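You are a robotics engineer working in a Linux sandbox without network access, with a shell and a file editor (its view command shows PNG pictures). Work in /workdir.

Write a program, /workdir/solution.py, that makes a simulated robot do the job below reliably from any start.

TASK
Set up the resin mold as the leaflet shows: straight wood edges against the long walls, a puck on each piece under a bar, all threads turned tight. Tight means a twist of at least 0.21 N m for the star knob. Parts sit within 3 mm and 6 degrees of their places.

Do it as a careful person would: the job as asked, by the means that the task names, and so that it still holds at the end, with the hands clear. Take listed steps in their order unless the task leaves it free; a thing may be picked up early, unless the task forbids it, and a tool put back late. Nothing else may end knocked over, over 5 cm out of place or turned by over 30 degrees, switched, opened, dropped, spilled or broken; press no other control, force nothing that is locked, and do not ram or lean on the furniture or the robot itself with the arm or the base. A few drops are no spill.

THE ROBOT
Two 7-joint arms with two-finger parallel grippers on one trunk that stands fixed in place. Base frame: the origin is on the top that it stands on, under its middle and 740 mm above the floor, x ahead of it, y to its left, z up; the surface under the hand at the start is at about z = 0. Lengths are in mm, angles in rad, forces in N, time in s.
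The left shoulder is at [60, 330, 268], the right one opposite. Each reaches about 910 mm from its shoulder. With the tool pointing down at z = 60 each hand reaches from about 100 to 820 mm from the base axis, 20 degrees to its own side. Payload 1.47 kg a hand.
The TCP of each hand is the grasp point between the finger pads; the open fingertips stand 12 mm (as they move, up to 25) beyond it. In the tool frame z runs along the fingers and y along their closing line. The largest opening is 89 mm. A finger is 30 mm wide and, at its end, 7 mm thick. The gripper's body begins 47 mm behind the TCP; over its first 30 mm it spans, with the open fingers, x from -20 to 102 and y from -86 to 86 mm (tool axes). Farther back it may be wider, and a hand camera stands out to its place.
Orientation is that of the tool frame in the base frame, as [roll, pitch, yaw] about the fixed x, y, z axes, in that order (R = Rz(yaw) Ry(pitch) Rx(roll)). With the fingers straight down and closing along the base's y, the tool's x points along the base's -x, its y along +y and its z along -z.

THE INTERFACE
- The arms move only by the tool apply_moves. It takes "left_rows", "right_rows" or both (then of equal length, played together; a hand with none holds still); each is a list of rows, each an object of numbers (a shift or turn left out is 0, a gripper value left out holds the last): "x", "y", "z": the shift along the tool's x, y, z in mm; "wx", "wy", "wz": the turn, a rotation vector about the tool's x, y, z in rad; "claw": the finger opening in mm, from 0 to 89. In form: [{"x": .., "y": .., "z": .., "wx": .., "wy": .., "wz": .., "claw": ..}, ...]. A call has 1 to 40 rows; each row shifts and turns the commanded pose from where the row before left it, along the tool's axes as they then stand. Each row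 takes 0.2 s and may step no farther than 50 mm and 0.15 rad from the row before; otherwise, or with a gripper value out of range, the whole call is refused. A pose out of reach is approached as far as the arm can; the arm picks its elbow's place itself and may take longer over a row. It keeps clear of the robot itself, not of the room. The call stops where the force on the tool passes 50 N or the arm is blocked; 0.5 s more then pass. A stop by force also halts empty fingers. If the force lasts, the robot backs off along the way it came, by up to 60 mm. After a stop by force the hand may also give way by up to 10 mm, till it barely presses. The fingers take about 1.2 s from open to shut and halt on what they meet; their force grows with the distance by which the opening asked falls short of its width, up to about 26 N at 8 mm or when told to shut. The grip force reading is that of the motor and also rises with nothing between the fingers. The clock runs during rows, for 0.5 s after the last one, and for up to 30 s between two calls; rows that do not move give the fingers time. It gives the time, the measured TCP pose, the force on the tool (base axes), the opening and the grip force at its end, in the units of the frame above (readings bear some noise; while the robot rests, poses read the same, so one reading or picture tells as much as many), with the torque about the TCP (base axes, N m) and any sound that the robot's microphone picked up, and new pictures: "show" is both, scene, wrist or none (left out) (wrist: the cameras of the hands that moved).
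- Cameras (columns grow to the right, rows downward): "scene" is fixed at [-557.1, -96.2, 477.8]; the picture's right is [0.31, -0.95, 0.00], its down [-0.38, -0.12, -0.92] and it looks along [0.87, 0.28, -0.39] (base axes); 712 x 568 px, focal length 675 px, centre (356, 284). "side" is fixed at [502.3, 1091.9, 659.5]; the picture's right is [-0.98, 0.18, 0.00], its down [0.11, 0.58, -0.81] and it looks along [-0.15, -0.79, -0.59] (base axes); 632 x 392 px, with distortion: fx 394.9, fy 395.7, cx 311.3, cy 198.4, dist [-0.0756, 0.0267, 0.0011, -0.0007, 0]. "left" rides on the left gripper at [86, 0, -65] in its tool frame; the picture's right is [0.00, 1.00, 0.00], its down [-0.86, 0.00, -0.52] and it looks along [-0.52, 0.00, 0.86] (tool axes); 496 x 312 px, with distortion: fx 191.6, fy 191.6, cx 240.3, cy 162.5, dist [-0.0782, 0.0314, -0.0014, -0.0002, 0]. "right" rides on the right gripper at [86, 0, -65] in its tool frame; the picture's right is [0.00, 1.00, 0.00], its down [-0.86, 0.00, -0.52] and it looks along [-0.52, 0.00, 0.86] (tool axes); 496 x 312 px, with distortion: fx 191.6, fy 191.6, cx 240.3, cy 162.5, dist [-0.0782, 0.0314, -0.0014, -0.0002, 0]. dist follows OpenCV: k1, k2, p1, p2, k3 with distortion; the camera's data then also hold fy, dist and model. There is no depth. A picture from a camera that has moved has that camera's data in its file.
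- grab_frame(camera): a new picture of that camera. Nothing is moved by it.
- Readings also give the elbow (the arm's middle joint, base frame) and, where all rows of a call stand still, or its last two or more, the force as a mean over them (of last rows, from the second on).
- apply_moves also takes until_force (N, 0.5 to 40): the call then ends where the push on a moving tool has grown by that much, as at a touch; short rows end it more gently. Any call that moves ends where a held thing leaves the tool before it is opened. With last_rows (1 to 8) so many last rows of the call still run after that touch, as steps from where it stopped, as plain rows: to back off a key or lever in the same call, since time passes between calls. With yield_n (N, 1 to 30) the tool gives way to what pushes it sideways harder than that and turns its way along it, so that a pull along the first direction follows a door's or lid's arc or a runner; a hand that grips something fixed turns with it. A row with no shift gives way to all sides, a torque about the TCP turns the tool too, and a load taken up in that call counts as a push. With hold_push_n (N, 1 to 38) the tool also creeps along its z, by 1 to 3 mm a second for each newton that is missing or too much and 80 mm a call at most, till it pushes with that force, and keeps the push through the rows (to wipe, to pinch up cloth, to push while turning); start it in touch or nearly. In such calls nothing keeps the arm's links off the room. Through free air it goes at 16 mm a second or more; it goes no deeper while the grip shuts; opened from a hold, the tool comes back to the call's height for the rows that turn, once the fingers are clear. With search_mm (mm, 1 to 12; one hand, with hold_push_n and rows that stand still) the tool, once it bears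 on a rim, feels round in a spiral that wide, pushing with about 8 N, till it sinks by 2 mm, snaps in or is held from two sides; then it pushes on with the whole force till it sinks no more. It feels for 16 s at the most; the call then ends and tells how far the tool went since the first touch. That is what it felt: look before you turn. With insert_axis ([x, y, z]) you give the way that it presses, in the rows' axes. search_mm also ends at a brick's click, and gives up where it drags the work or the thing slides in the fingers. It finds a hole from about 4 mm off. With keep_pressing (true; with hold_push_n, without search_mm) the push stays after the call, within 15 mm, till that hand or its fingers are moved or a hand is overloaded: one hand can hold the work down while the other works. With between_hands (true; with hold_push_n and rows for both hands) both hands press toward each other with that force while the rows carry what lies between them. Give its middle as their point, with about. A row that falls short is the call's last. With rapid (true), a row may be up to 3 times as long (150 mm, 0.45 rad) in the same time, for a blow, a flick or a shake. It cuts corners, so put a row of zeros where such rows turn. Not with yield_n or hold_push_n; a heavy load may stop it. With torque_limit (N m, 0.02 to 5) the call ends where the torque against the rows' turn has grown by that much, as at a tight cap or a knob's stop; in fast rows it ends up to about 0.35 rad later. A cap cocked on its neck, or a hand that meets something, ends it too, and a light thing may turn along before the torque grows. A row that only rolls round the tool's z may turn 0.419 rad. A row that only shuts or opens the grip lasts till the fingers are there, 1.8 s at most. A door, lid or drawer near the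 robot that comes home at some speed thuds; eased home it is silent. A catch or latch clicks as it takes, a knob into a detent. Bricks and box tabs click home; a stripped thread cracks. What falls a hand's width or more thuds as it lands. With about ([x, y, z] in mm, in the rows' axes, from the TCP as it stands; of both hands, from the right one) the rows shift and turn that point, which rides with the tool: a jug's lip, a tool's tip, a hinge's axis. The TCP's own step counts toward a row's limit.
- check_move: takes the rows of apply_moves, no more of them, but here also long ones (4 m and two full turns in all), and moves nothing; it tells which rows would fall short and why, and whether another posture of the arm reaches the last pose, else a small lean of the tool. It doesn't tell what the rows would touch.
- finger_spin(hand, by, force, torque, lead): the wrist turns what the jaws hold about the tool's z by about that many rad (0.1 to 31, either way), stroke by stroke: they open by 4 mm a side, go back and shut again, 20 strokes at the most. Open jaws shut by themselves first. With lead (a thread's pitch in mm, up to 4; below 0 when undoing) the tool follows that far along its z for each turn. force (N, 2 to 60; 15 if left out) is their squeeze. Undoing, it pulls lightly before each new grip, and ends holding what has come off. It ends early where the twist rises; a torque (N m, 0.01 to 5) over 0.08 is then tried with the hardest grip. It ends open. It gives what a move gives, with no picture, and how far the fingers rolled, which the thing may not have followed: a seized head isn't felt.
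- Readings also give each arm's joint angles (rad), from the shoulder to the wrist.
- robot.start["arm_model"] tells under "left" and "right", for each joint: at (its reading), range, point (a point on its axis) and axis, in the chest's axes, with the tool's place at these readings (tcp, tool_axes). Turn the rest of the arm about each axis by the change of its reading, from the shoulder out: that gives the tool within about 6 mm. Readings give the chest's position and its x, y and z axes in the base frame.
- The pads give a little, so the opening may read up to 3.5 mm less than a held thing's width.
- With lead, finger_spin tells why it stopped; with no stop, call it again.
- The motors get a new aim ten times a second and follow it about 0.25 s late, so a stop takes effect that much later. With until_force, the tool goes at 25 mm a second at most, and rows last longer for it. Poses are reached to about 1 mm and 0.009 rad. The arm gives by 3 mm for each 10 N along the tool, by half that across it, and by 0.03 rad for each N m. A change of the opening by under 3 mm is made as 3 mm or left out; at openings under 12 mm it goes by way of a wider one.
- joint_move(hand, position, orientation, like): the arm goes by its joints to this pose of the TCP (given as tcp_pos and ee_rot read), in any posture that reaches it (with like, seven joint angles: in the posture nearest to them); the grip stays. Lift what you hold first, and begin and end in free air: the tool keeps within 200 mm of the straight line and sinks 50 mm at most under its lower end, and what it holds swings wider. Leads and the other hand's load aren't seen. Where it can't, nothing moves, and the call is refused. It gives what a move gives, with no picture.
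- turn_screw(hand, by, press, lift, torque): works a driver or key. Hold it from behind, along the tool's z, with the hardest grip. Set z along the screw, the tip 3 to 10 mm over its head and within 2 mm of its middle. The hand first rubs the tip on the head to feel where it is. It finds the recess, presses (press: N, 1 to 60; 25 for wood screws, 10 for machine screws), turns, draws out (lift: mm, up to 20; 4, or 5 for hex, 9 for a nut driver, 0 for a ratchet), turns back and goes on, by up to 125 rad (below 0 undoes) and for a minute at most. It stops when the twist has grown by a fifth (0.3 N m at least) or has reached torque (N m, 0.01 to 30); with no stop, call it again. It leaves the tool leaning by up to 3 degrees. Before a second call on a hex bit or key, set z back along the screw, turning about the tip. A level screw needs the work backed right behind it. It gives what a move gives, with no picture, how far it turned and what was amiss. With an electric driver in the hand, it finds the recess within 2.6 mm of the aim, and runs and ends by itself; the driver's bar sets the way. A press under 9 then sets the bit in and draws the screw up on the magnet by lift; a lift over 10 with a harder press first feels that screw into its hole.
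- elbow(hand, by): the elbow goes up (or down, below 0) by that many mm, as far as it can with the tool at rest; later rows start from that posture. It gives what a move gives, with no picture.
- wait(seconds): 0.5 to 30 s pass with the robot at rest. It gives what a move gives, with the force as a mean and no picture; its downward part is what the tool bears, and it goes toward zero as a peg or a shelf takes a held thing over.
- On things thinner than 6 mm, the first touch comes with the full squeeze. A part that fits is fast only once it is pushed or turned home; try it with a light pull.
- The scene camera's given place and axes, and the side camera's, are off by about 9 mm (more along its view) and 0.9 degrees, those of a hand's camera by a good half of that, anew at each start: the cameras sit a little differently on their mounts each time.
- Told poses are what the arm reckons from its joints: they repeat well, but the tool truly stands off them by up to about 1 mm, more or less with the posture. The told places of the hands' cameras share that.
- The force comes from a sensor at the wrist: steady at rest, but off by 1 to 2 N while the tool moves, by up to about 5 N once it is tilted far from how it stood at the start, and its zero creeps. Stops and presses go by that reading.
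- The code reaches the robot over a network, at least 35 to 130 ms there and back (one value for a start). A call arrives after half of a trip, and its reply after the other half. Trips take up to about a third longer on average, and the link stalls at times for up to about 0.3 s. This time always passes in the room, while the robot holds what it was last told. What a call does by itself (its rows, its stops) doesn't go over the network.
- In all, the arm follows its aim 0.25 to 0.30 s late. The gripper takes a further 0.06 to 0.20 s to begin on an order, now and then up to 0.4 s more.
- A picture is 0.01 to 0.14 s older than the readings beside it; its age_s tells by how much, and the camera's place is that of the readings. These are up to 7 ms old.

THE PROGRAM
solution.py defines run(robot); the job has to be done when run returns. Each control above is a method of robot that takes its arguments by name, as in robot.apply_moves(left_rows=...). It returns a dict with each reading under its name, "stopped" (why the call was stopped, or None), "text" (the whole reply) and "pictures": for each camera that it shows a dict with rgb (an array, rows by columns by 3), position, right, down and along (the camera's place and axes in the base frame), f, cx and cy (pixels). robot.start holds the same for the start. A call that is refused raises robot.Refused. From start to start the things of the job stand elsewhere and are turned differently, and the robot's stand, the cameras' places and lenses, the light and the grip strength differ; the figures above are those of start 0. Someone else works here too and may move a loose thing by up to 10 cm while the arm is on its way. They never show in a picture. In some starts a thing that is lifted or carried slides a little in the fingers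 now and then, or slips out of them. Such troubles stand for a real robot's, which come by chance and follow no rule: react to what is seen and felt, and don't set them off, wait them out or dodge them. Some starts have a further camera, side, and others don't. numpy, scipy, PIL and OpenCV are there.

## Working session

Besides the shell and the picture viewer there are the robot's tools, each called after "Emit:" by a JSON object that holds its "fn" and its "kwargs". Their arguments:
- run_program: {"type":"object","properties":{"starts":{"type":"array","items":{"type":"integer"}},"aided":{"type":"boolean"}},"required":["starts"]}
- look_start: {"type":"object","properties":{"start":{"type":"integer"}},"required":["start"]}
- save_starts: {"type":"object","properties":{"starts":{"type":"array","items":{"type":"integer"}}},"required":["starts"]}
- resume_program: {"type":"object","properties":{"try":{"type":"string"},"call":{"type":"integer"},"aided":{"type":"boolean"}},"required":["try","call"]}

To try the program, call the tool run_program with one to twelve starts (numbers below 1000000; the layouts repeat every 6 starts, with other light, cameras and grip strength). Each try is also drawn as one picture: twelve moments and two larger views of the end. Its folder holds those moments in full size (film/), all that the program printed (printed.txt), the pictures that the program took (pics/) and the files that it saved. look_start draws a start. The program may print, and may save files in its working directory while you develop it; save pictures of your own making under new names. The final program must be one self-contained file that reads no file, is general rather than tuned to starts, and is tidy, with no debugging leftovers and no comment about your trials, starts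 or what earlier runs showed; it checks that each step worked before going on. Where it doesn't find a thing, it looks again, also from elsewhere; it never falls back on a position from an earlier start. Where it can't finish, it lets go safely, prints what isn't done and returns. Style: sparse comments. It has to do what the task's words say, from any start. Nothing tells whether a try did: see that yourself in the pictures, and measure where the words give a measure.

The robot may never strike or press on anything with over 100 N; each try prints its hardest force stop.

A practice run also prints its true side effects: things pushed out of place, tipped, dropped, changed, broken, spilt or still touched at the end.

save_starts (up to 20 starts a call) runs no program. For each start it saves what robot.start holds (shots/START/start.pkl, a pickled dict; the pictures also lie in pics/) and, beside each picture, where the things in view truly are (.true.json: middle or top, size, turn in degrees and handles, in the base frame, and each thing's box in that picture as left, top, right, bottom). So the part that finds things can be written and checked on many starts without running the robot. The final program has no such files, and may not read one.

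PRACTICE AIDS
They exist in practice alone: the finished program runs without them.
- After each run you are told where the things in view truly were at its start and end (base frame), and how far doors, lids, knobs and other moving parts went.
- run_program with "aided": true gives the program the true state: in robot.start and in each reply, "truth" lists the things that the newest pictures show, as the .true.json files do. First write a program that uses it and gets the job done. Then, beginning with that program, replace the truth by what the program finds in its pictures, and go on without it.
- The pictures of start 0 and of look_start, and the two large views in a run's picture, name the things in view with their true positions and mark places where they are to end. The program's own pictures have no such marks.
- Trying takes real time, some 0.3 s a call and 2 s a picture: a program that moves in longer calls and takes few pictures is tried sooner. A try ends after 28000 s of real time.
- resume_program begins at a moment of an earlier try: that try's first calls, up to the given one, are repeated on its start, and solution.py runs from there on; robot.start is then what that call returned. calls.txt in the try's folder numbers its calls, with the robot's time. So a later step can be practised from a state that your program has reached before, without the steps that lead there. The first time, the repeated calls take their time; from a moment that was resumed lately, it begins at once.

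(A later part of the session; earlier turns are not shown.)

```bash
cd /workdir; wc -l src/*.py; ls runs | tail -8
```

```text
  181 src/m1_geo.py
  131 src/m2_kin.py
  273 src/m3_vision.py
  112 src/m4_world.py
  312 src/m5_arm.py
  719 src/m6_job.py
 1728 total
021_start55
021_start56
021_start57
021_start58
021_start59
022_start0
023_start60
023_start61
```

```bash
cd /workdir; cat src/m1_geo.py src/m2_kin.py
```

```text
"""Sets up the resin mold: walls, wood, pucks, bars and star knobs. Lengths in mm."""
import itertools
from contextlib import contextmanager
from functools import reduce

import cv2
import numpy as np
from scipy import ndimage
from scipy.sparse.csgraph import dijkstra
from scipy.spatial.transform import Rotation as Rot


class Trouble(Exception):
    """A step did not work out and may be tried again."""


def log(*a):
    pass


# ---------------------------------------------------------------- geometry

def norm(v):
    return np.sqrt(np.einsum("...i,...i", v, v))


def unit(v):
    return v / np.maximum(norm(v), 1e-9)[..., None]


def rz(a):
    c, s, o = np.cos(a), np.sin(a), np.zeros_like(a, float)
    return np.stack([c, -s, o, s, c, o, o, o, o + 1], -1).reshape(np.shape(a) + (3, 3))


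def ry(a):
    c, s, o = np.cos(a), np.sin(a), np.zeros_like(a, float)
    return np.stack([c, o, s, o, o + 1, o, -s, o, c], -1).reshape(np.shape(a) + (3, 3))


def frame(R, p=(0, 0, 0)):
    T = np.eye(4)
    T[:3, :3], T[:3, 3] = R, p
    return T


def at(x=0.0, y=0.0, z=0.0, yaw=0.0):
    return frame(rz(yaw), (x, y, z))


def twist(v):
    return frame(Rot.from_rotvec(v[3:]).as_matrix(), v[:3])


def inv(T):
    return frame(T[:3, :3].T, -T[:3, :3].T @ T[:3, 3])


def apply(T, P):
    return P @ T[:3, :3].T + T[:3, 3]


def between(A, B):
    D = inv(A) @ B
    return np.r_[D[:3, 3], Rot.from_matrix(D[:3, :3]).as_rotvec()]


def yaw_of(T):
    return np.arctan2(T[1, 0], T[0, 0])


def lifted(P, z):
    return np.concatenate([P, np.full(P.shape[:-1] + (1,), float(z))], -1)


def beyond(*excess):
    """Signed distance from a solid, given how far points lie outside it in each direction."""
    return np.sqrt(sum(np.maximum(d, 0) ** 2 for d in excess)) + np.minimum(reduce(np.maximum, excess), 0)


def box_distance(P, half, height):
    return beyond(abs(P[..., 0]) - half[0], abs(P[..., 1]) - half[1], abs(P[..., 2] - height / 2) - height / 2)


def post_distance(P, x, y, radius, top):
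    return beyond(np.sqrt((P[..., 0] - x) ** 2 + (P[..., 1] - y) ** 2) - radius, P[..., 2] - top)


def ball_gaps(C, r, D, s):
    """Clearance of each ball (C, r) from the balls (D, s), for many postures."""
    square = norm(C)[:, None] ** 2 + norm(D)[..., None] ** 2 - 2 * D @ C.swapaxes(1, 2)
    return (np.sqrt(abs(square)) - s[:, None]).min(1) - r


def grid(low, high, cell):
    return np.stack(np.meshgrid(*[np.arange(a, b, cell) for a, b in zip(low, high)], indexing="ij"), -1)


def rectangle(length, width):
    return np.array([[-1, -1], [1, -1], [1, 1], [-1, 1]]) * [length / 2, width / 2]


def circle(radius, count=24):
    a = np.linspace(0, 2 * np.pi, count, endpoint=False)
    return radius * np.c_[np.cos(a), np.sin(a)]


def rim(polygon, step):
    """Points along a counterclockwise polygon and their outward normals."""
    points, normals = [], []
    for a, b in zip(polygon, np.roll(polygon, -1, 0)):
        count = max(1, int(norm(b - a) / step))
        for t in (np.arange(count) + 1) / (count + 1):
            points.append(a + t * (b - a))
            normals.append(unit(b - a)[::-1] * [1, -1])
    return np.array(points), np.array(normals)


# ---------------------------------------------------------------- the kit

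class Kind:
    def __init__(self, name, colour, outline, height, ways, holes=(), bore=3.6, foot=0, bevel=0.0):
        self.name, self.colour, self.outline, self.height, self.bevel = name, colour, outline, height, bevel
        self.ways = ways  # orientations that look alike; 0 for round parts
        self.foot = foot  # height at which the outline begins
        self.half = abs(outline).max(0)
        self.points, self.normals = rim(outline, 2 if self.half[1] < 30 else 3)
        self.bores = np.array([p + (x, 0) for x in holes for p in circle(bore, 16)]).reshape(-1, 2)
        self.bore_normals = np.tile(-circle(1, 16), (len(holes), 1))
        cells = grid(0.8 - self.half, self.half, 1.5 if self.half[1] < 30 else 10).reshape(-1, 2)
        depth, turned = (np.array([cv2.pointPolygonTest(np.float32(outline), p, True) for p in (s * cells).tolist()])
                         for s in (1, -1))
        self.inside = cells[depth > 2]
        self.notches = cells[(depth < -1) & (turned > 1.5)]

    def turns(self):
        count = self.ways or 12
        return [at(yaw=2 * np.pi * i / count) for i in range(count)]

    def distance(self, P):
        if self.ways:
            return box_distance(P, self.half, self.height)
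        return beyond(norm(P[..., :2]) - self.half[0], abs(P[..., 2] - self.height / 2) - self.height / 2)


def grooved_wall():
    notches = [[(x + 6.5, 10), (x + 6.5, 5), (x - 6.5, 5), (x - 6.5, 10)] for x in (112, 0, -112)]
    return np.array([(-128, -10), (128, -10), (128, 10), *sum(notches, []), (-128, 10)], float)


def live_edge(widths):
    x = np.r_[-49, np.arange(-45, 46, 5), 49]
    y = np.r_[widths[0], widths, widths[-1]] - 20.5
    return np.array([(-49, -20.5), (49, -20.5), *zip(x[::-1], y[::-1])])


BASE = Kind("base", "white", rectangle(280, 180), 14.5, 2)
LONG = Kind("long wall", "blue", grooved_wall(), 40, 1, (-56, 56))
CROSS = Kind("cross wall", "blue", rectangle(124, 12), 40, 2)
WALNUT = Kind("walnut piece", "brown", live_edge(
    [31.4, 30.4, 30.3, 31, 31.8, 32.2, 32.3, 32.7, 34, 36.6, 39.2, 40.4, 40.5, 39.9, 39.2, 39, 39, 38.1, 36.5]), 24, 1)
MAPLE = Kind("maple piece", "tan", live_edge(
    [32.8, 34, 36, 38.5, 40.4, 40.8, 40.5, 39.6, 39.2, 39.2, 38.8, 37.4, 35.5, 33, 31.4, 30.6, 31.2, 31.8, 32.4]), 24, 1)
PUCK = Kind("puck", "red", circle(12.5), 16, 0, bevel=0.45)
BAR = Kind("clamp bar", "white", rectangle(168, 24), 10, 2, (-68, 68))
KNOB = Kind("star knob", "black", circle(14.6), 20, 0, (0,), bore=3.0, foot=8)
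WOOD = (WALNUT, MAPLE)

STUDS = [(x, y) for x in (-56, 56) for y in (-68, 68)]
STUD_TOP = 79

# The leaflet's steps: each kind and its places on the base, whose +y points to the leaflet.
STEPS = [
    (LONG, [at(0, 68, 15, np.pi), at(0, -68, 15)]),
    (CROSS, [at(x, 0, 15, np.pi / 2) for x in (0, -112, 112)]),
    (WALNUT, [at(x, -37.5, 15) for x in (-56, 56)]),
    (MAPLE, [at(x, 37.5, 15, np.pi) for x in (-56, 56)]),
    (PUCK, [at(x, y, 39) for x in (-56, 56) for y in (-40, 40)]),
    (BAR, [at(x, 0, 55, np.pi / 2) for x in (-56, 56)]),
    (KNOB, [at(x, y, 65) for x, y in STUDS]),
]


# ---------------------------------------------------------------- the robot's shape

UPPER = np.array([52.5, 0, 293.0])
FORE = np.array([-77.5, 0, 342.5])
HAND = np.array([-76.0, 0, 246.8])
FLIP = np.diag([-1.0, -1.0, 1.0])
DOWN = np.diag([1.0, -1.0, -1.0])
CAMERA = frame(ry(-0.543) @ rz(np.pi / 2), (85.7, 0, -65.2))
OPEN = 89.0

# Capsules of the left arm: link, both ends, radius.
LINKS = [
    (0, (0, 0, -110), (0, 20, 0), 46), (1, (0, -72, 0), (0, -72, 95), 46), (1, (0, -36, 105), (0, 0, 115), 46),
    (1, (0, 0, 150), (0, 0, 220), 45), (2, (-30, -8, -40), (0, -20, 0), 45), (3, (0, 55, 0), (-77.5, 35, 70), 44),
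    (3, (-77.5, 0, 100), (-77.5, 0, 170), 42), (4, (0, 20, -140), (0, 40, -110), 36),
    (4, (0, 40, -75), (0, 40, 0), 35), (5, (0, -25, 0), (-76, 0, 0), 43), (5, (-76, 0, 35), (-76, 0, 100), 41)]


def reach_of_tips(opening):
    return np.sqrt(54.7 ** 2 - (opening / 2 - 9.5) ** 2) - 30


def hand_balls(opening):
    """The gripper as balls (x, y, z, radius) in the tool frame."""
    tip, y = reach_of_tips(opening), opening / 2
    side = [(x, y + 3.5, tip - z, 3.5) for x in np.linspace(-12, 12, 5) for z in (3, 9, 16, 24, 33, 42)]
    side += [(x, y + r, tip - z, r) for x in (-3, 3) for z, r in ((17, 6), (24, 6), (32, 6), (43, 7.5), (58, 13))]
    side += [(x, 37 + 0.81 * y, tip - z, 12) for x in (-6, 6) for z in (68, 80)]
    side += [(0, 45, -88, 18), (0, 24, -68, 24), (0, 16, -100, 33), (0, 12, -130, 35)]
    side += [(-46, 9, z, 17) for z in (-91, -109)]
    middle = [(0, 0, -68, 24), (91, 0, -81, 25), (60, 0, -105, 10)]
    return np.vstack([side, np.array(side) * [1, -1, 1, 1], middle])


class Chain:
    def __init__(self, start, hand):
        model = start["arm_model"][hand]
        self.shoulder = np.add(model["point"][0], start["chest position"])
        self.range = np.array(model["range"])
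        up = np.sign(model["axis"][0][2])
        self.sign = np.array([up, 1, up, 1, up, 1, up])
        balls = [(link, p * [1, -up, 1], r) for link, a, b, r in LINKS
                 for p in np.linspace(a, b, 2 + int(norm(np.subtract(a, b)) / 45))]
        self.link, self.centre, self.radius = map(np.array, zip(*balls))

    def frames(self, q):
        q = np.asarray(q) * self.sign
        R, axes = np.eye(3), []
        for j in range(7):
            R = R @ (ry if j % 2 else rz)(q[..., j])
            axes.append(R)
        elbow = self.shoulder + axes[2] @ UPPER
        wrist = elbow + axes[3] @ FORE
        return axes, elbow, wrist, wrist + axes[5] @ HAND, R @ FLIP

    def pose(self, q):
        p, R = self.frames(q)[3:]
        return frame(R, p)

    def balls(self, Q, hand):
        """Centres and radii of the balls of the arm and of the given hand, for many postures."""
        axes, elbow, wrist, p, R = self.frames(Q)
        origins = [0 * elbow + self.shoulder, elbow, wrist]
        parts = [origins[k // 2][:, None] + self.centre[self.link == k] @ axes[k].swapaxes(1, 2) for k in range(6)]
        parts.append(p[:, None] + hand[:, :3] @ R.swapaxes(1, 2))
        return np.concatenate(parts, 1), np.r_[self.radius, hand[:, 3]]

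    def postures(self, T, count=120):
        """The postures that reach a tool pose, sampled over the last joint."""
        q7 = np.linspace(-2.85, 2.85, count)
        R6 = T[:3, :3] @ FLIP @ rz(-q7)
        reach = T[:3, 3] - R6 @ HAND - self.shoulder
        l1, l2 = norm(UPPER), norm(FORE)
        bend = (norm(reach) ** 2 - l1 ** 2 - l2 ** 2) / (2 * l1 * l2)
        keep = abs(bend) < 0.985
        q7, R6, u = q7[keep], R6[keep], unit(reach[keep])
        q4 = np.arccos(bend[keep]) + np.arctan2(UPPER[0], UPPER[2]) - np.arctan2(FORE[0], FORE[2])
        w = unit(UPPER + ry(q4) @ FORE)
        fore = ry(q4)[..., 2]
        along = (fore * w).sum(-1)
        across = fore - along[:, None] * w
        lean = (R6[..., 1] * u).sum(-1)
        e1 = R6[..., 1] - lean[:, None] * u
        cos = -along * lean / np.maximum(norm(across) * norm(e1), 1e-9)
        e1, across = unit(e1), unit(across)
        found = []
        for side in (1, -1):
            n = cos[:, None] * e1 + side * np.sqrt(np.clip(1 - cos ** 2, 0, 1))[:, None] * np.cross(u, e1)
            R3 = np.stack([u, n, np.cross(u, n)], -1) @ np.stack([w, across, np.cross(w, across)], -2)
            M = (R3 @ ry(q4)).swapaxes(1, 2) @ R6
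            q5, q6 = np.arctan2(-M[:, 0, 1], M[:, 1, 1]), np.arctan2(-M[:, 2, 0], M[:, 2, 2])
            for s in (1, -1):
                q1 = np.arctan2(s * R3[:, 1, 2], s * R3[:, 0, 2])
                q2 = s * np.arccos(np.clip(R3[:, 2, 2], -1, 1))
                q3 = np.arctan2(s * R3[:, 2, 1], -s * R3[:, 2, 0])
                found.append((np.stack([q1, q2, q3, q4, q5, q6, q7], -1) * self.sign)[abs(cos) <= 1])
        Q = np.concatenate(found)
        return Q[(self.slack(Q) > 0.2) & (abs(Q[:, 2]) < 1.9) & (abs(Q[:, 4]) < 1.9)]

    def folded(self, radius, z):
        """The plain posture with the tool straight down, so far ahead of the shoulder and so high."""
        wrist = np.array([radius + HAND[0], z + HAND[2] - self.shoulder[2]])
        l1, l2 = norm(UPPER), norm(FORE)
        bend = np.arccos((wrist @ wrist - l1 ** 2 - l2 ** 2) / (2 * l1 * l2))
        q2 = np.arctan2(*wrist) - np.arctan2(l2 * np.sin(bend), l1 + l2 * np.cos(bend)) - np.arctan2(*UPPER[::2])
        q4 = bend + np.arctan2(*UPPER[::2]) - np.arctan2(*FORE[::2])
        return np.array([0, q2, 0, q4, 0, np.pi - q2 - q4, 0])

    def slack(self, q):
        return np.minimum(q - self.range[:, 0], self.range[:, 1] - q).min(-1)

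    def jacobian(self, q):
        axes, elbow, wrist, p, R = self.frames(q)
        pivots = [self.shoulder] * 3 + [elbow, wrist, wrist, p]
        columns = []
        for j in range(7):
            axis = axes[j][..., 1 if j % 2 else 2] * self.sign[j]
            columns.append(np.concatenate([np.cross(axis, p - pivots[j]) / 300, axis], -1))
        return np.stack(columns, -1), p, R

    def follow(self, q, T):
        """The posture that a short straight move to T leads to."""
        for _ in range(3):
            J, p, R = self.jacobian(q)
            turn = Rot.from_matrix(T[:3, :3] @ R.swapaxes(-1, -2)).as_rotvec()
            error = np.concatenate([(T[:3, 3] - p) / 300, turn], -1)
            Jt = J.swapaxes(-1, -2)
            q = q + (Jt @ np.linalg.solve(J @ Jt + 1e-4 * np.eye(6), error[..., None]))[..., 0]
        return q
```

```bash
cd /workdir; cat src/m3_vision.py src/m4_world.py
```

```text
# ---------------------------------------------------------------- pictures

class View:
    """A hand camera's picture, with its colours judged against the green table."""

    def __init__(self, picture, arm):
        axes = np.array([picture["right"], picture["down"], picture["along"]]).T
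        self.told = frame(Rot.from_matrix(axes).as_matrix(), picture["position"])
        self.tool = self.told @ inv(CAMERA)
        self.hand, self.mount = arm.name, arm.mount
        self.lens = [picture[k] for k in ("f", "cx", "cy")] + list(picture["dist"][:4])
        self.rgb = np.float32(picture["rgb"])
        self.clear = self.past_fingers(arm.opening)
        smooth = cv2.GaussianBlur(self.rgb, (0, 0), 0.6) + 6
        r, g, b = np.moveaxis(smooth, -1, 0)
        table = (g > 1.05 * r) & (g > 1.08 * b) & (g > 60) & (r > 0.65 * g) & (b > 0.62 * g)
        if table.mean() > 0.04:
            arm.green = np.median(smooth[table], 0)
        self.colours = colour_masks(np.log(smooth / arm.green))

    @property
    def pose(self):
        return self.told @ twist(self.mount)

    def project(self, P, pose=None):
        X = apply(inv(self.pose if pose is None else pose), P)
        f, cx, cy, k1, k2, p1, p2 = self.lens
        x, y = np.moveaxis(X[..., :2] / np.maximum(X[..., 2:], 1e-3), -1, 0).clip(-5, 5)
        r2 = x * x + y * y
        g = 1 + k1 * r2 + k2 * r2 * r2
        return np.stack([f * (x * g + 2 * p1 * x * y + p2 * (r2 + 2 * x * x)) + cx,
                         f * (y * g + 2 * p2 * x * y + p1 * (r2 + 2 * y * y)) + cy], -1)

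    def past_fingers(self, opening):
        mask = np.ones(self.rgb.shape[:2], np.uint8)
        tip, y = reach_of_tips(opening), opening / 2
        for side in (1, -1):
            corners = [(x, side * (y + dy), tip + dz) for x in (-17, 17)
                       for dy, dz in ((-2, 2), (9, 2), (-2, -45), (32, -60))]
            u = self.project(np.array(corners), CAMERA @ twist(self.mount))
            cv2.fillConvexPoly(mask, cv2.convexHull(np.int32(u.round())), 0)
        mask[:2] = mask[-2:] = mask[:, :2] = mask[:, -2:] = 0
        return mask

    def closeness(self, xy):
        """How well table places are seen: 1 from 300 mm right above."""
        eye = self.pose[:3, 3]
        return (300 * eye[2] / (norm(xy - eye[:2]) ** 2 + eye[2] ** 2)) ** 3

    def sees(self, P):
        return sample(self.clear, self.project(P), cv2.INTER_NEAREST) > 0

    def shows(self, colour, u):
        return sample(self.colours[colour] * self.clear, u, cv2.INTER_NEAREST)


def sample(image, u, how=cv2.INTER_LINEAR):
    flat = np.float32(u).reshape(-1, 2)
    padded = np.pad(flat, ((0, -len(flat) % 512 + 512), (0, 0))).reshape(-1, 512, 2)
    values = cv2.remap(image, padded, None, how).reshape(-1, *image.shape[2:])
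    return values[:len(flat)].reshape(u.shape[:-1] + image.shape[2:])


def colour_masks(logs):
    red, light, blue = logs[..., 0] - logs[..., 1], logs[..., 1], logs[..., 2] - logs[..., 1]
    wood = (red > 0.16) & (red < 0.68) & (red - blue > 0.15)
    grey = (red > 0.09) & (red < 0.33) & (blue > 0.04) & (blue < 0.28)
    masks = {
        "green": (red > -0.17) & (red < 0.09) & (abs(blue) < 0.11) & (light > -0.7),
        "blue": (red < -0.1) & (blue > 0.24),
        "red": red > 0.68,
        "tan": wood & (light - 3 * blue > -0.2),
        "brown": wood & (light - 3 * blue < 0.15),
        "white": grey & (light > -0.25),
        "shade": (red < 0) & (light < -0.42),
        "black": (grey & (light < -0.12)) | ((light < -0.95) & (abs(red - 0.1) < 0.22) & (abs(blue) < 0.25)),
    }
    masks["solid"] = ~masks["green"]
    return {name: np.uint8(mask) for name, mask in masks.items()}


# ---------------------------------------------------------------- fitting outlines

def edge_matches(view, kind, T, reach, edges="outline"):
    """Model points of the kind at pose T, the edges found near them, and the edges' normals.

    edges is "outline", "top" for the upper part of that, or "all" to add the creases within it.
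    """
    eye = apply(inv(T), view.pose[:3, 3])
    facing = ((eye[:2] - kind.points) * kind.normals).sum(1) > 0
    points, top = kind.points - kind.bevel * kind.normals, kind.height - kind.bevel
    groups = [(points[~facing], kind.normals[~facing], top, False),
              (kind.bores, kind.bore_normals, kind.height, True),
              (points[facing], kind.normals[facing], kind.foot + kind.bevel, False),
              (points[facing], kind.normals[facing], top, True)]
    groups = groups[:2 + ("top", "outline", "all").index(edges)]
    P = np.concatenate([lifted(group[0], group[2]) for group in groups])
    N = lifted(np.concatenate([group[1] for group in groups]), 0)
    inner = np.concatenate([np.full(len(group[0]), group[3]) for group in groups])
    u = view.project(apply(T, P))
    n = unit(view.project(apply(T, P + 0.1 * np.cross(N, [0, 0, 1]))) - u)[:, ::-1] * [1, -1]
    n *= np.sign(((view.project(apply(T, P + 0.1 * N)) - u) * n).sum(1))[:, None]
    s = np.arange(-reach - 3, reach + 3.1, 0.5)
    line = u[:, None] + s[:, None] * n[:, None]
    profile = sample(view.rgb, line)
    step = norm(profile[:, 4:] - profile[:, :-4])
    own = view.shows(kind.colour, line)
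    outside = view.shows("green", line) if kind is BASE else sample(view.clear, line, cv2.INTER_NEAREST) > own
    valid = own[:, :-10] & (outside[:, 10:] | inner[:, None])
    score = step[:, 3:-3] * valid * np.exp(-0.5 * (s[5:-5] / reach) ** 2)
    peak = score.argmax(1)[:, None] + np.arange(7)
    strength = np.take_along_axis(step, peak, 1)
    weight = np.maximum(strength - 0.4 * strength.max(1, keepdims=True), 1e-6)
    offset = (weight * s[peak + 2]).sum(1) / weight.sum(1)
    good = (score.max(1) > 10) & (abs(strength.argmax(1) - 3) <= 1)
    return P[good], (u + offset[:, None] * n)[good], n[good]


def robust_fit(model, count, kinds, sigma, reaches, edges="outline"):
    """Fits x, with a prior about zero, so that the outlines lie on the pictures' edges.

    model(x) lists (view, camera pose, part pose). Returns x, its spread and the count of matching points.
    """
    x, sigma = np.zeros(count), np.asarray(sigma, float)
    for reach in reaches:
        matches = []
        for kind, (view, camera, T) in zip(kinds, model(x)):
            matches.append(edge_matches(view, kind, view.pose @ inv(camera) @ T, reach, edges))

        def misfit(y):
            return np.concatenate([((view.project(apply(T, P), camera) - u) * n).sum(1)
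                                   for (view, camera, T), (P, u, n) in zip(model(y), matches)])

        # Blur moves all edges of an outline in or out alike; that is fitted too.
        r0 = misfit(x)
        blur = 0.3 * np.repeat(np.eye(len(matches)), [len(m[0]) for m in matches], 0)
        J = np.c_[np.stack([(misfit(x + 1e-3 * d) - r0) * 1e3 for d in np.diag(sigma)], 1), blur]
        dx, prior = np.zeros((2, J.shape[1]))
        prior[:count] = x / np.maximum(sigma, 1e-9)
        for scale in np.geomspace(reach, max(0.4, reach / 5), 6):
            w = 1 / (1 + ((r0 + J @ dx) / scale) ** 2) ** 2
            H = (J.T * w) @ J + np.eye(len(dx))
            dx = -np.linalg.solve(H, (J.T * w) @ r0 + prior)
        x = x + dx[:count] * sigma
    return x, np.sqrt(np.diag(np.linalg.inv(H)))[:count] * sigma, int((abs(r0 + J @ dx) < 0.8).sum())


def fit_pose(views, kind, T, sigma, reaches, edges="outline"):
    """Refines the pose T; sigma says how far it may shift and turn along its own axes."""
    x, spread, count = robust_fit(lambda y: [(v, v.pose, T @ twist(y)) for v in views], 6,
                                  [kind] * len(views), sigma, reaches, edges)
    return T @ twist(x), spread, count


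def calibrate(views, base, arms):
    """Finds how each camera sits on its hand, and the base's pose, from the base's outline."""
    first = {arm.name: 3 + 6 * i for i, arm in enumerate(arms)}
    old = np.concatenate([np.zeros(3)] + [arm.mount for arm in arms])

    def model(y):
        T = base @ at(y[0], y[1], 0, y[2])
        return [(v, v.told @ twist((old + y)[first[v.hand]:][:6]), T) for v in views]

    sigma = [10, 10, 0.05] + [6, 6, 10, 0.012, 0.012, 0.012] * len(arms)
    x, spread, count = robust_fit(model, len(sigma), [BASE] * len(views), sigma, (12, 8, 4, 2, 2), "top")
    for arm in arms:
        arm.mount[:] = (old + x)[first[arm.name]:][:6]
    return base @ at(x[0], x[1], 0, x[2]), spread, count


# ---------------------------------------------------------------- finding parts

def evidence(views, colour, cells, heights):
    """From -1 where the table shows through, to 1 where something of that colour fills the heights."""
    pro, contra = np.zeros((2,) + cells.shape[:-1])
    for view in views:
        weight = view.closeness(cells)
        near = weight > 0.01
        u = np.stack([view.project(lifted(cells[near], z)) for z in heights])
        empty = view.shows("green", u).max(0) | view.shows("shade", u[-1])
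        pro[near] += weight[near] * (view.shows(colour, u).min(0) > empty)
        contra[near] += weight[near] * empty
    return (pro - contra) / (pro + contra + 0.01)


def stencil(polygon, yaw, cell, border):
    half = int((norm(polygon).max() + border) / cell) + 3
    image = np.zeros((8 * half + 4,) * 2, np.uint8)
    cv2.fillPoly(image, [np.int32(((polygon @ rz(yaw)[:2, :2].T)[:, ::-1] / cell + half) * 4 + 2)], 1)
    outside = cv2.distanceTransform(1 - image, cv2.DIST_L2, 3) * cell / 4
    inner, ring = (cv2.resize(np.float32(m), (2 * half + 1,) * 2, interpolation=cv2.INTER_AREA)
                   for m in (image, (outside > cell / 2) & (outside < border)))
    return inner / inner.sum() - ring / ring.sum()


def best_matches(field, stencils):
    """The best score at each cell over the stencils' turns, and that turn."""
    best, turn = np.full(field.shape, -9, np.float32), np.zeros(field.shape)
    for yaw, kernel in stencils:
        score = cv2.filter2D(np.float32(field), -1, kernel, borderType=cv2.BORDER_CONSTANT)
        turn[score > best] = yaw
        best = np.maximum(best, score)
    return best, turn


def detect(views, kind, region, taken, colour=None):
    """Lists (score, pose) of likely parts of the kind in a region of the table, the best first.

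    taken(points) tells which places are filled by known things.
    """
    cell, colour = 5 if kind is BASE else 2, colour or kind.colour
    heights = np.linspace(kind.foot + 2, kind.height - 1, 3)
    coarse = grid(*region, 5)
    likely = (evidence(views, colour, coarse, heights[2:]) > 0) & ~taken(lifted(coarse, 1))
    span = 2 * np.pi / kind.ways if kind.ways else 1e-3
    stencils = [(a, stencil(kind.outline, a, cell, 3.5 * cell)) for a in np.arange(0, span, 1.6 * cell / kind.half[0])]
    found = []
    for box in ndimage.find_objects(ndimage.label(ndimage.binary_dilation(likely, iterations=4))[0]):
        if likely[box].sum() * 25 < 0.8 * kind.half.prod():
            continue
        cells = grid(coarse[box][0, 0], coarse[box][-1, -1], cell)
        field = np.where(taken(lifted(cells, 1)), -0.5, evidence(views, colour, cells, heights))
        best, turn = best_matches(field, stencils)
        while best.max() > 0.6:
            i = np.unravel_index(best.argmax(), best.shape)
            found.append((float(best[i]), at(*cells[i], 0, turn[i])))
            best[kind.distance(apply(inv(found[-1][1]), lifted(cells, 1))) < kind.half[1]] = -9
    return sorted(found, key=lambda f: -f[0])


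def shares(view, kind, T):
    """The shares of a part's top that are in view, that show its colour, and that show bare table."""
    P = apply(T, lifted(kind.inside, kind.height))
    seen, u = view.sees(P), view.project(P)
    return [seen.mean()] + [view.shows(c, u).sum() / max(seen.sum(), 1) for c in (kind.colour, "green")]


def right_way_round(views, kind, T):
    """T or its half turn, whichever has the notches where the pictures show them."""
    if kind.ways != 1:
        return T
    vote = 0
    for view in views:
        top, gone, kept = (apply(T, lifted(P, kind.height)) for P in (kind.inside, kind.notches, -kind.notches))
        both = view.sees(gone) & view.sees(kept)
        if both.any() and view.sees(top).any():
            colour = np.median(sample(view.rgb, view.project(top[view.sees(top)])), 0)
            odd = [norm(sample(view.rgb, view.project(P[both])) - colour).clip(0, 60).sum() for P in (gone, kept)]
            vote += view.closeness(T[:2, 3]) * (odd[0] - odd[1])
    return T if vote >= 0 else T @ at(yaw=np.pi)


def find_leaflet(views, base):
    """The pose of the leaflet's lower edge, with +y toward its back."""
    cells = grid(base[:2, 3] - 560, base[:2, 3] + 560, 5)
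    field = evidence(views, "white", cells, [6])
    field[BASE.distance(apply(inv(base), lifted(cells, 1))) < 8] = -1
    local = lifted(grid((-260, -260), (261, 261), 5), 0)

    def kernel(yaw):
        x, y, _ = np.moveaxis(local @ rz(yaw), -1, 0)
        sheet, front = (abs(x) < 212) & (y > 0) & (y < 16), (abs(x) < 212) & (y < 0) & (y > -16)
        flanks = (abs(abs(x) - 228) < 14) & (abs(y - 4) < 12)
        return yaw, np.float32(sheet / sheet.sum() - 0.7 * front / front.sum() - 0.3 * flanks / flanks.sum())

    yaws = yaw_of(base) + np.add.outer([0, np.pi], np.arange(-0.5, 0.5, 0.02)).ravel()
    best, turn = best_matches(field, map(kernel, yaws))
    away = ((cells - base[:2, 3]) * np.stack([-np.sin(turn), np.cos(turn)], -1)).sum(-1)
    best[(away < 70) | (away > 350)] = -9
    i = np.unravel_index(best.argmax(), best.shape)
    return at(*cells[i], 0, turn[i]) if best[i] > 1.1 else None


# ---------------------------------------------------------------- obstacles

class Part:
    def __init__(self, kind, pose):
        self.kind, self.pose = kind, pose
        self.sure = False
        self.slot = None  # its place on the mold, once it was let go there
        self.done = False
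        self.misfits = 0


def headroom(P, room):
    """Distance to the room's wall and the shelf on it, for points that far from the wall."""
    return np.minimum(room, 0.86 * (570 + 0.6 * room - P[..., 2]))


class World:
    """What is known to be in the way. Until the leaflet is found, only the air over seen table is free."""
    LOW, HIGH, CELL = np.array([-500.0, -1100.0, 0.0]), np.array([1200.0, 1100.0, 330.0]), 10.0

    def __init__(self, shoulders):
        self.shoulders = shoulders
        self.parts = []
        self.base = self.leaflet = self.wall = self.clutter = self.unknown = None
        self.cells = grid(self.LOW[:2], self.HIGH[:2], self.CELL)
        self.bare = np.zeros(self.cells.shape[:2], bool)
        self.inset = np.zeros(self.cells.shape[:2])
        self.surveying = True

    def map_table(self, views):
        """Marks where the table was seen bare, and how far each cell lies inside its outline."""
        self.bare = np.any([v.shows("green", v.project(lifted(self.cells, 0))) for v in views], 0)
        wide = ndimage.binary_opening(self.bare, np.ones((4, 4)))
        labels, count = ndimage.label(ndimage.binary_dilation(wide, iterations=3))
        sizes = np.bincount(labels.ravel())
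        seen = wide & (sizes[labels] > 0.2 * sizes[1:].max(initial=1))
        feet = [s[:2] + circle(64) for s in self.shoulders]
        if self.leaflet is None:
            feet += [view.tool[:2, 3] + circle(130) for view in views[:2]]
        hull = cv2.convexHull(np.float32(np.vstack([self.cells[seen], *feet])))[:, 0]
        sides = np.roll(hull, -1, 0) - hull
        normals = unit(sides)[:, ::-1] * [1, -1]
        self.inset = ((hull * normals).sum(1) - self.cells @ normals.T).min(-1)
        if self.leaflet is not None:
            back = normals[np.argmax(norm(sides) * (normals @ self.leaflet[:2, 1] > 0.85))]
            self.wall = np.r_[back, (hull @ back).max()]

    def map_clutter(self, views):
        """Whatever stands on the table unexplained is an obstacle as high as it hides the table."""
        ground = lifted(self.cells, 1)
        known = np.min([self.stand_distance(ground), self.leaflet_distance(ground) - 8, self.kit_distance(ground)], 0)
        i, j = np.nonzero(~self.bare & (self.inset > 0) & (known > 14))
        heights = np.arange(0, self.HIGH[2], self.CELL)
        P = np.stack([lifted(self.cells[i, j], z + 5) for z in heights], 1)
        hidden = ~np.any([v.shows("green", v.project(P)) for v in views], 0) & (heights < 260)
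        filled = np.zeros(self.bare.shape + heights.shape, bool)
        filled[i, j] = np.cumprod(hidden, 1)
        self.unknown = filled[..., 0]
        self.clutter = ndimage.distance_transform_edt(~filled, self.CELL) - 9

    def move_base(self, pose):
        for part in self.parts:
            if part.slot is not None:
                part.pose = pose @ twist(between(self.base, part.pose))
        self.base = pose

    def stand_distance(self, P):
        d = [post_distance(P, -5, 0, 18, 1000), post_distance(P, 0, 0, 47, 105),
             box_distance(P - [-20, 0, 78], (92, 29), 29)]
        for x, y, _ in self.shoulders:
            d += [post_distance(P, x, y, 47, 200), post_distance(P, x, y, 64, 12),
                  box_distance(P - [x - 60, y, 0], (40, 28), 60)]
        return np.min(d, 0)

    def body_distance(self, P):
        """Distance to the zones about the stand that the robot keeps its hands out of."""
        d = [post_distance(P, -5, 0, 19, 1000), post_distance(P, 0, 0, 56, 65)]
        for x, y, _ in self.shoulders:
            d += [post_distance(P, x, y, 66, 330), post_distance(P, x + 19, y, 0, 85) - 66]
        return np.min(d, 0)

    def leaflet_distance(self, P):
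        X = apply(inv(self.leaflet), P)
        face = X[..., 2] * np.cos(1.08) - X[..., 1] * np.sin(1.08)
        return np.maximum(box_distance(X - [0, 130, 0], (216, 132), 275), face - 3) - X[..., 2].clip(0, 150) / 15

    def kit_distance(self, P, skip=()):
        X = apply(inv(self.base), P)
        return np.min([BASE.distance(X), post_distance(abs(X), *STUDS[-1], 3, STUD_TOP)]
                      + [p.kind.distance(apply(inv(p.pose), P)) for p in self.parts if p not in skip], 0)

    def taken(self, P):
        near = np.min([self.stand_distance(P), self.leaflet_distance(P), self.kit_distance(P)], 0)
        return (near < 1.5) | (self.lookup(self.inset, P, 0) <= 0)

    def lookup(self, field, P, outside):
        index = ((P - self.LOW) / self.CELL).reshape(-1, 3).T[:field.ndim]
        return ndimage.map_coordinates(field, index, order=1, cval=outside).reshape(P.shape[:-1])

    def distance(self, P, skip=()):
        """Distance of points to all that stands on or behind the table."""
        if self.clutter is None:
            own = np.max([190 - norm(P[..., :2] - s[:2]) for s in self.shoulders], 0)
            air = np.minimum(P[..., 2] - 280, headroom(P, self.lookup(self.inset, P, 0)))
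            return np.minimum(self.stand_distance(P), np.maximum(air, 2 * own))
        d = np.min([self.stand_distance(P), headroom(P, self.wall[2] - P[..., :2] @ self.wall[:2]),
                    self.leaflet_distance(P), self.lookup(self.clutter, P, 999)], 0)
        low = P[..., 2] < 180
        d[low] = np.minimum(d[low], self.kit_distance(P[low], skip))
        return d
```

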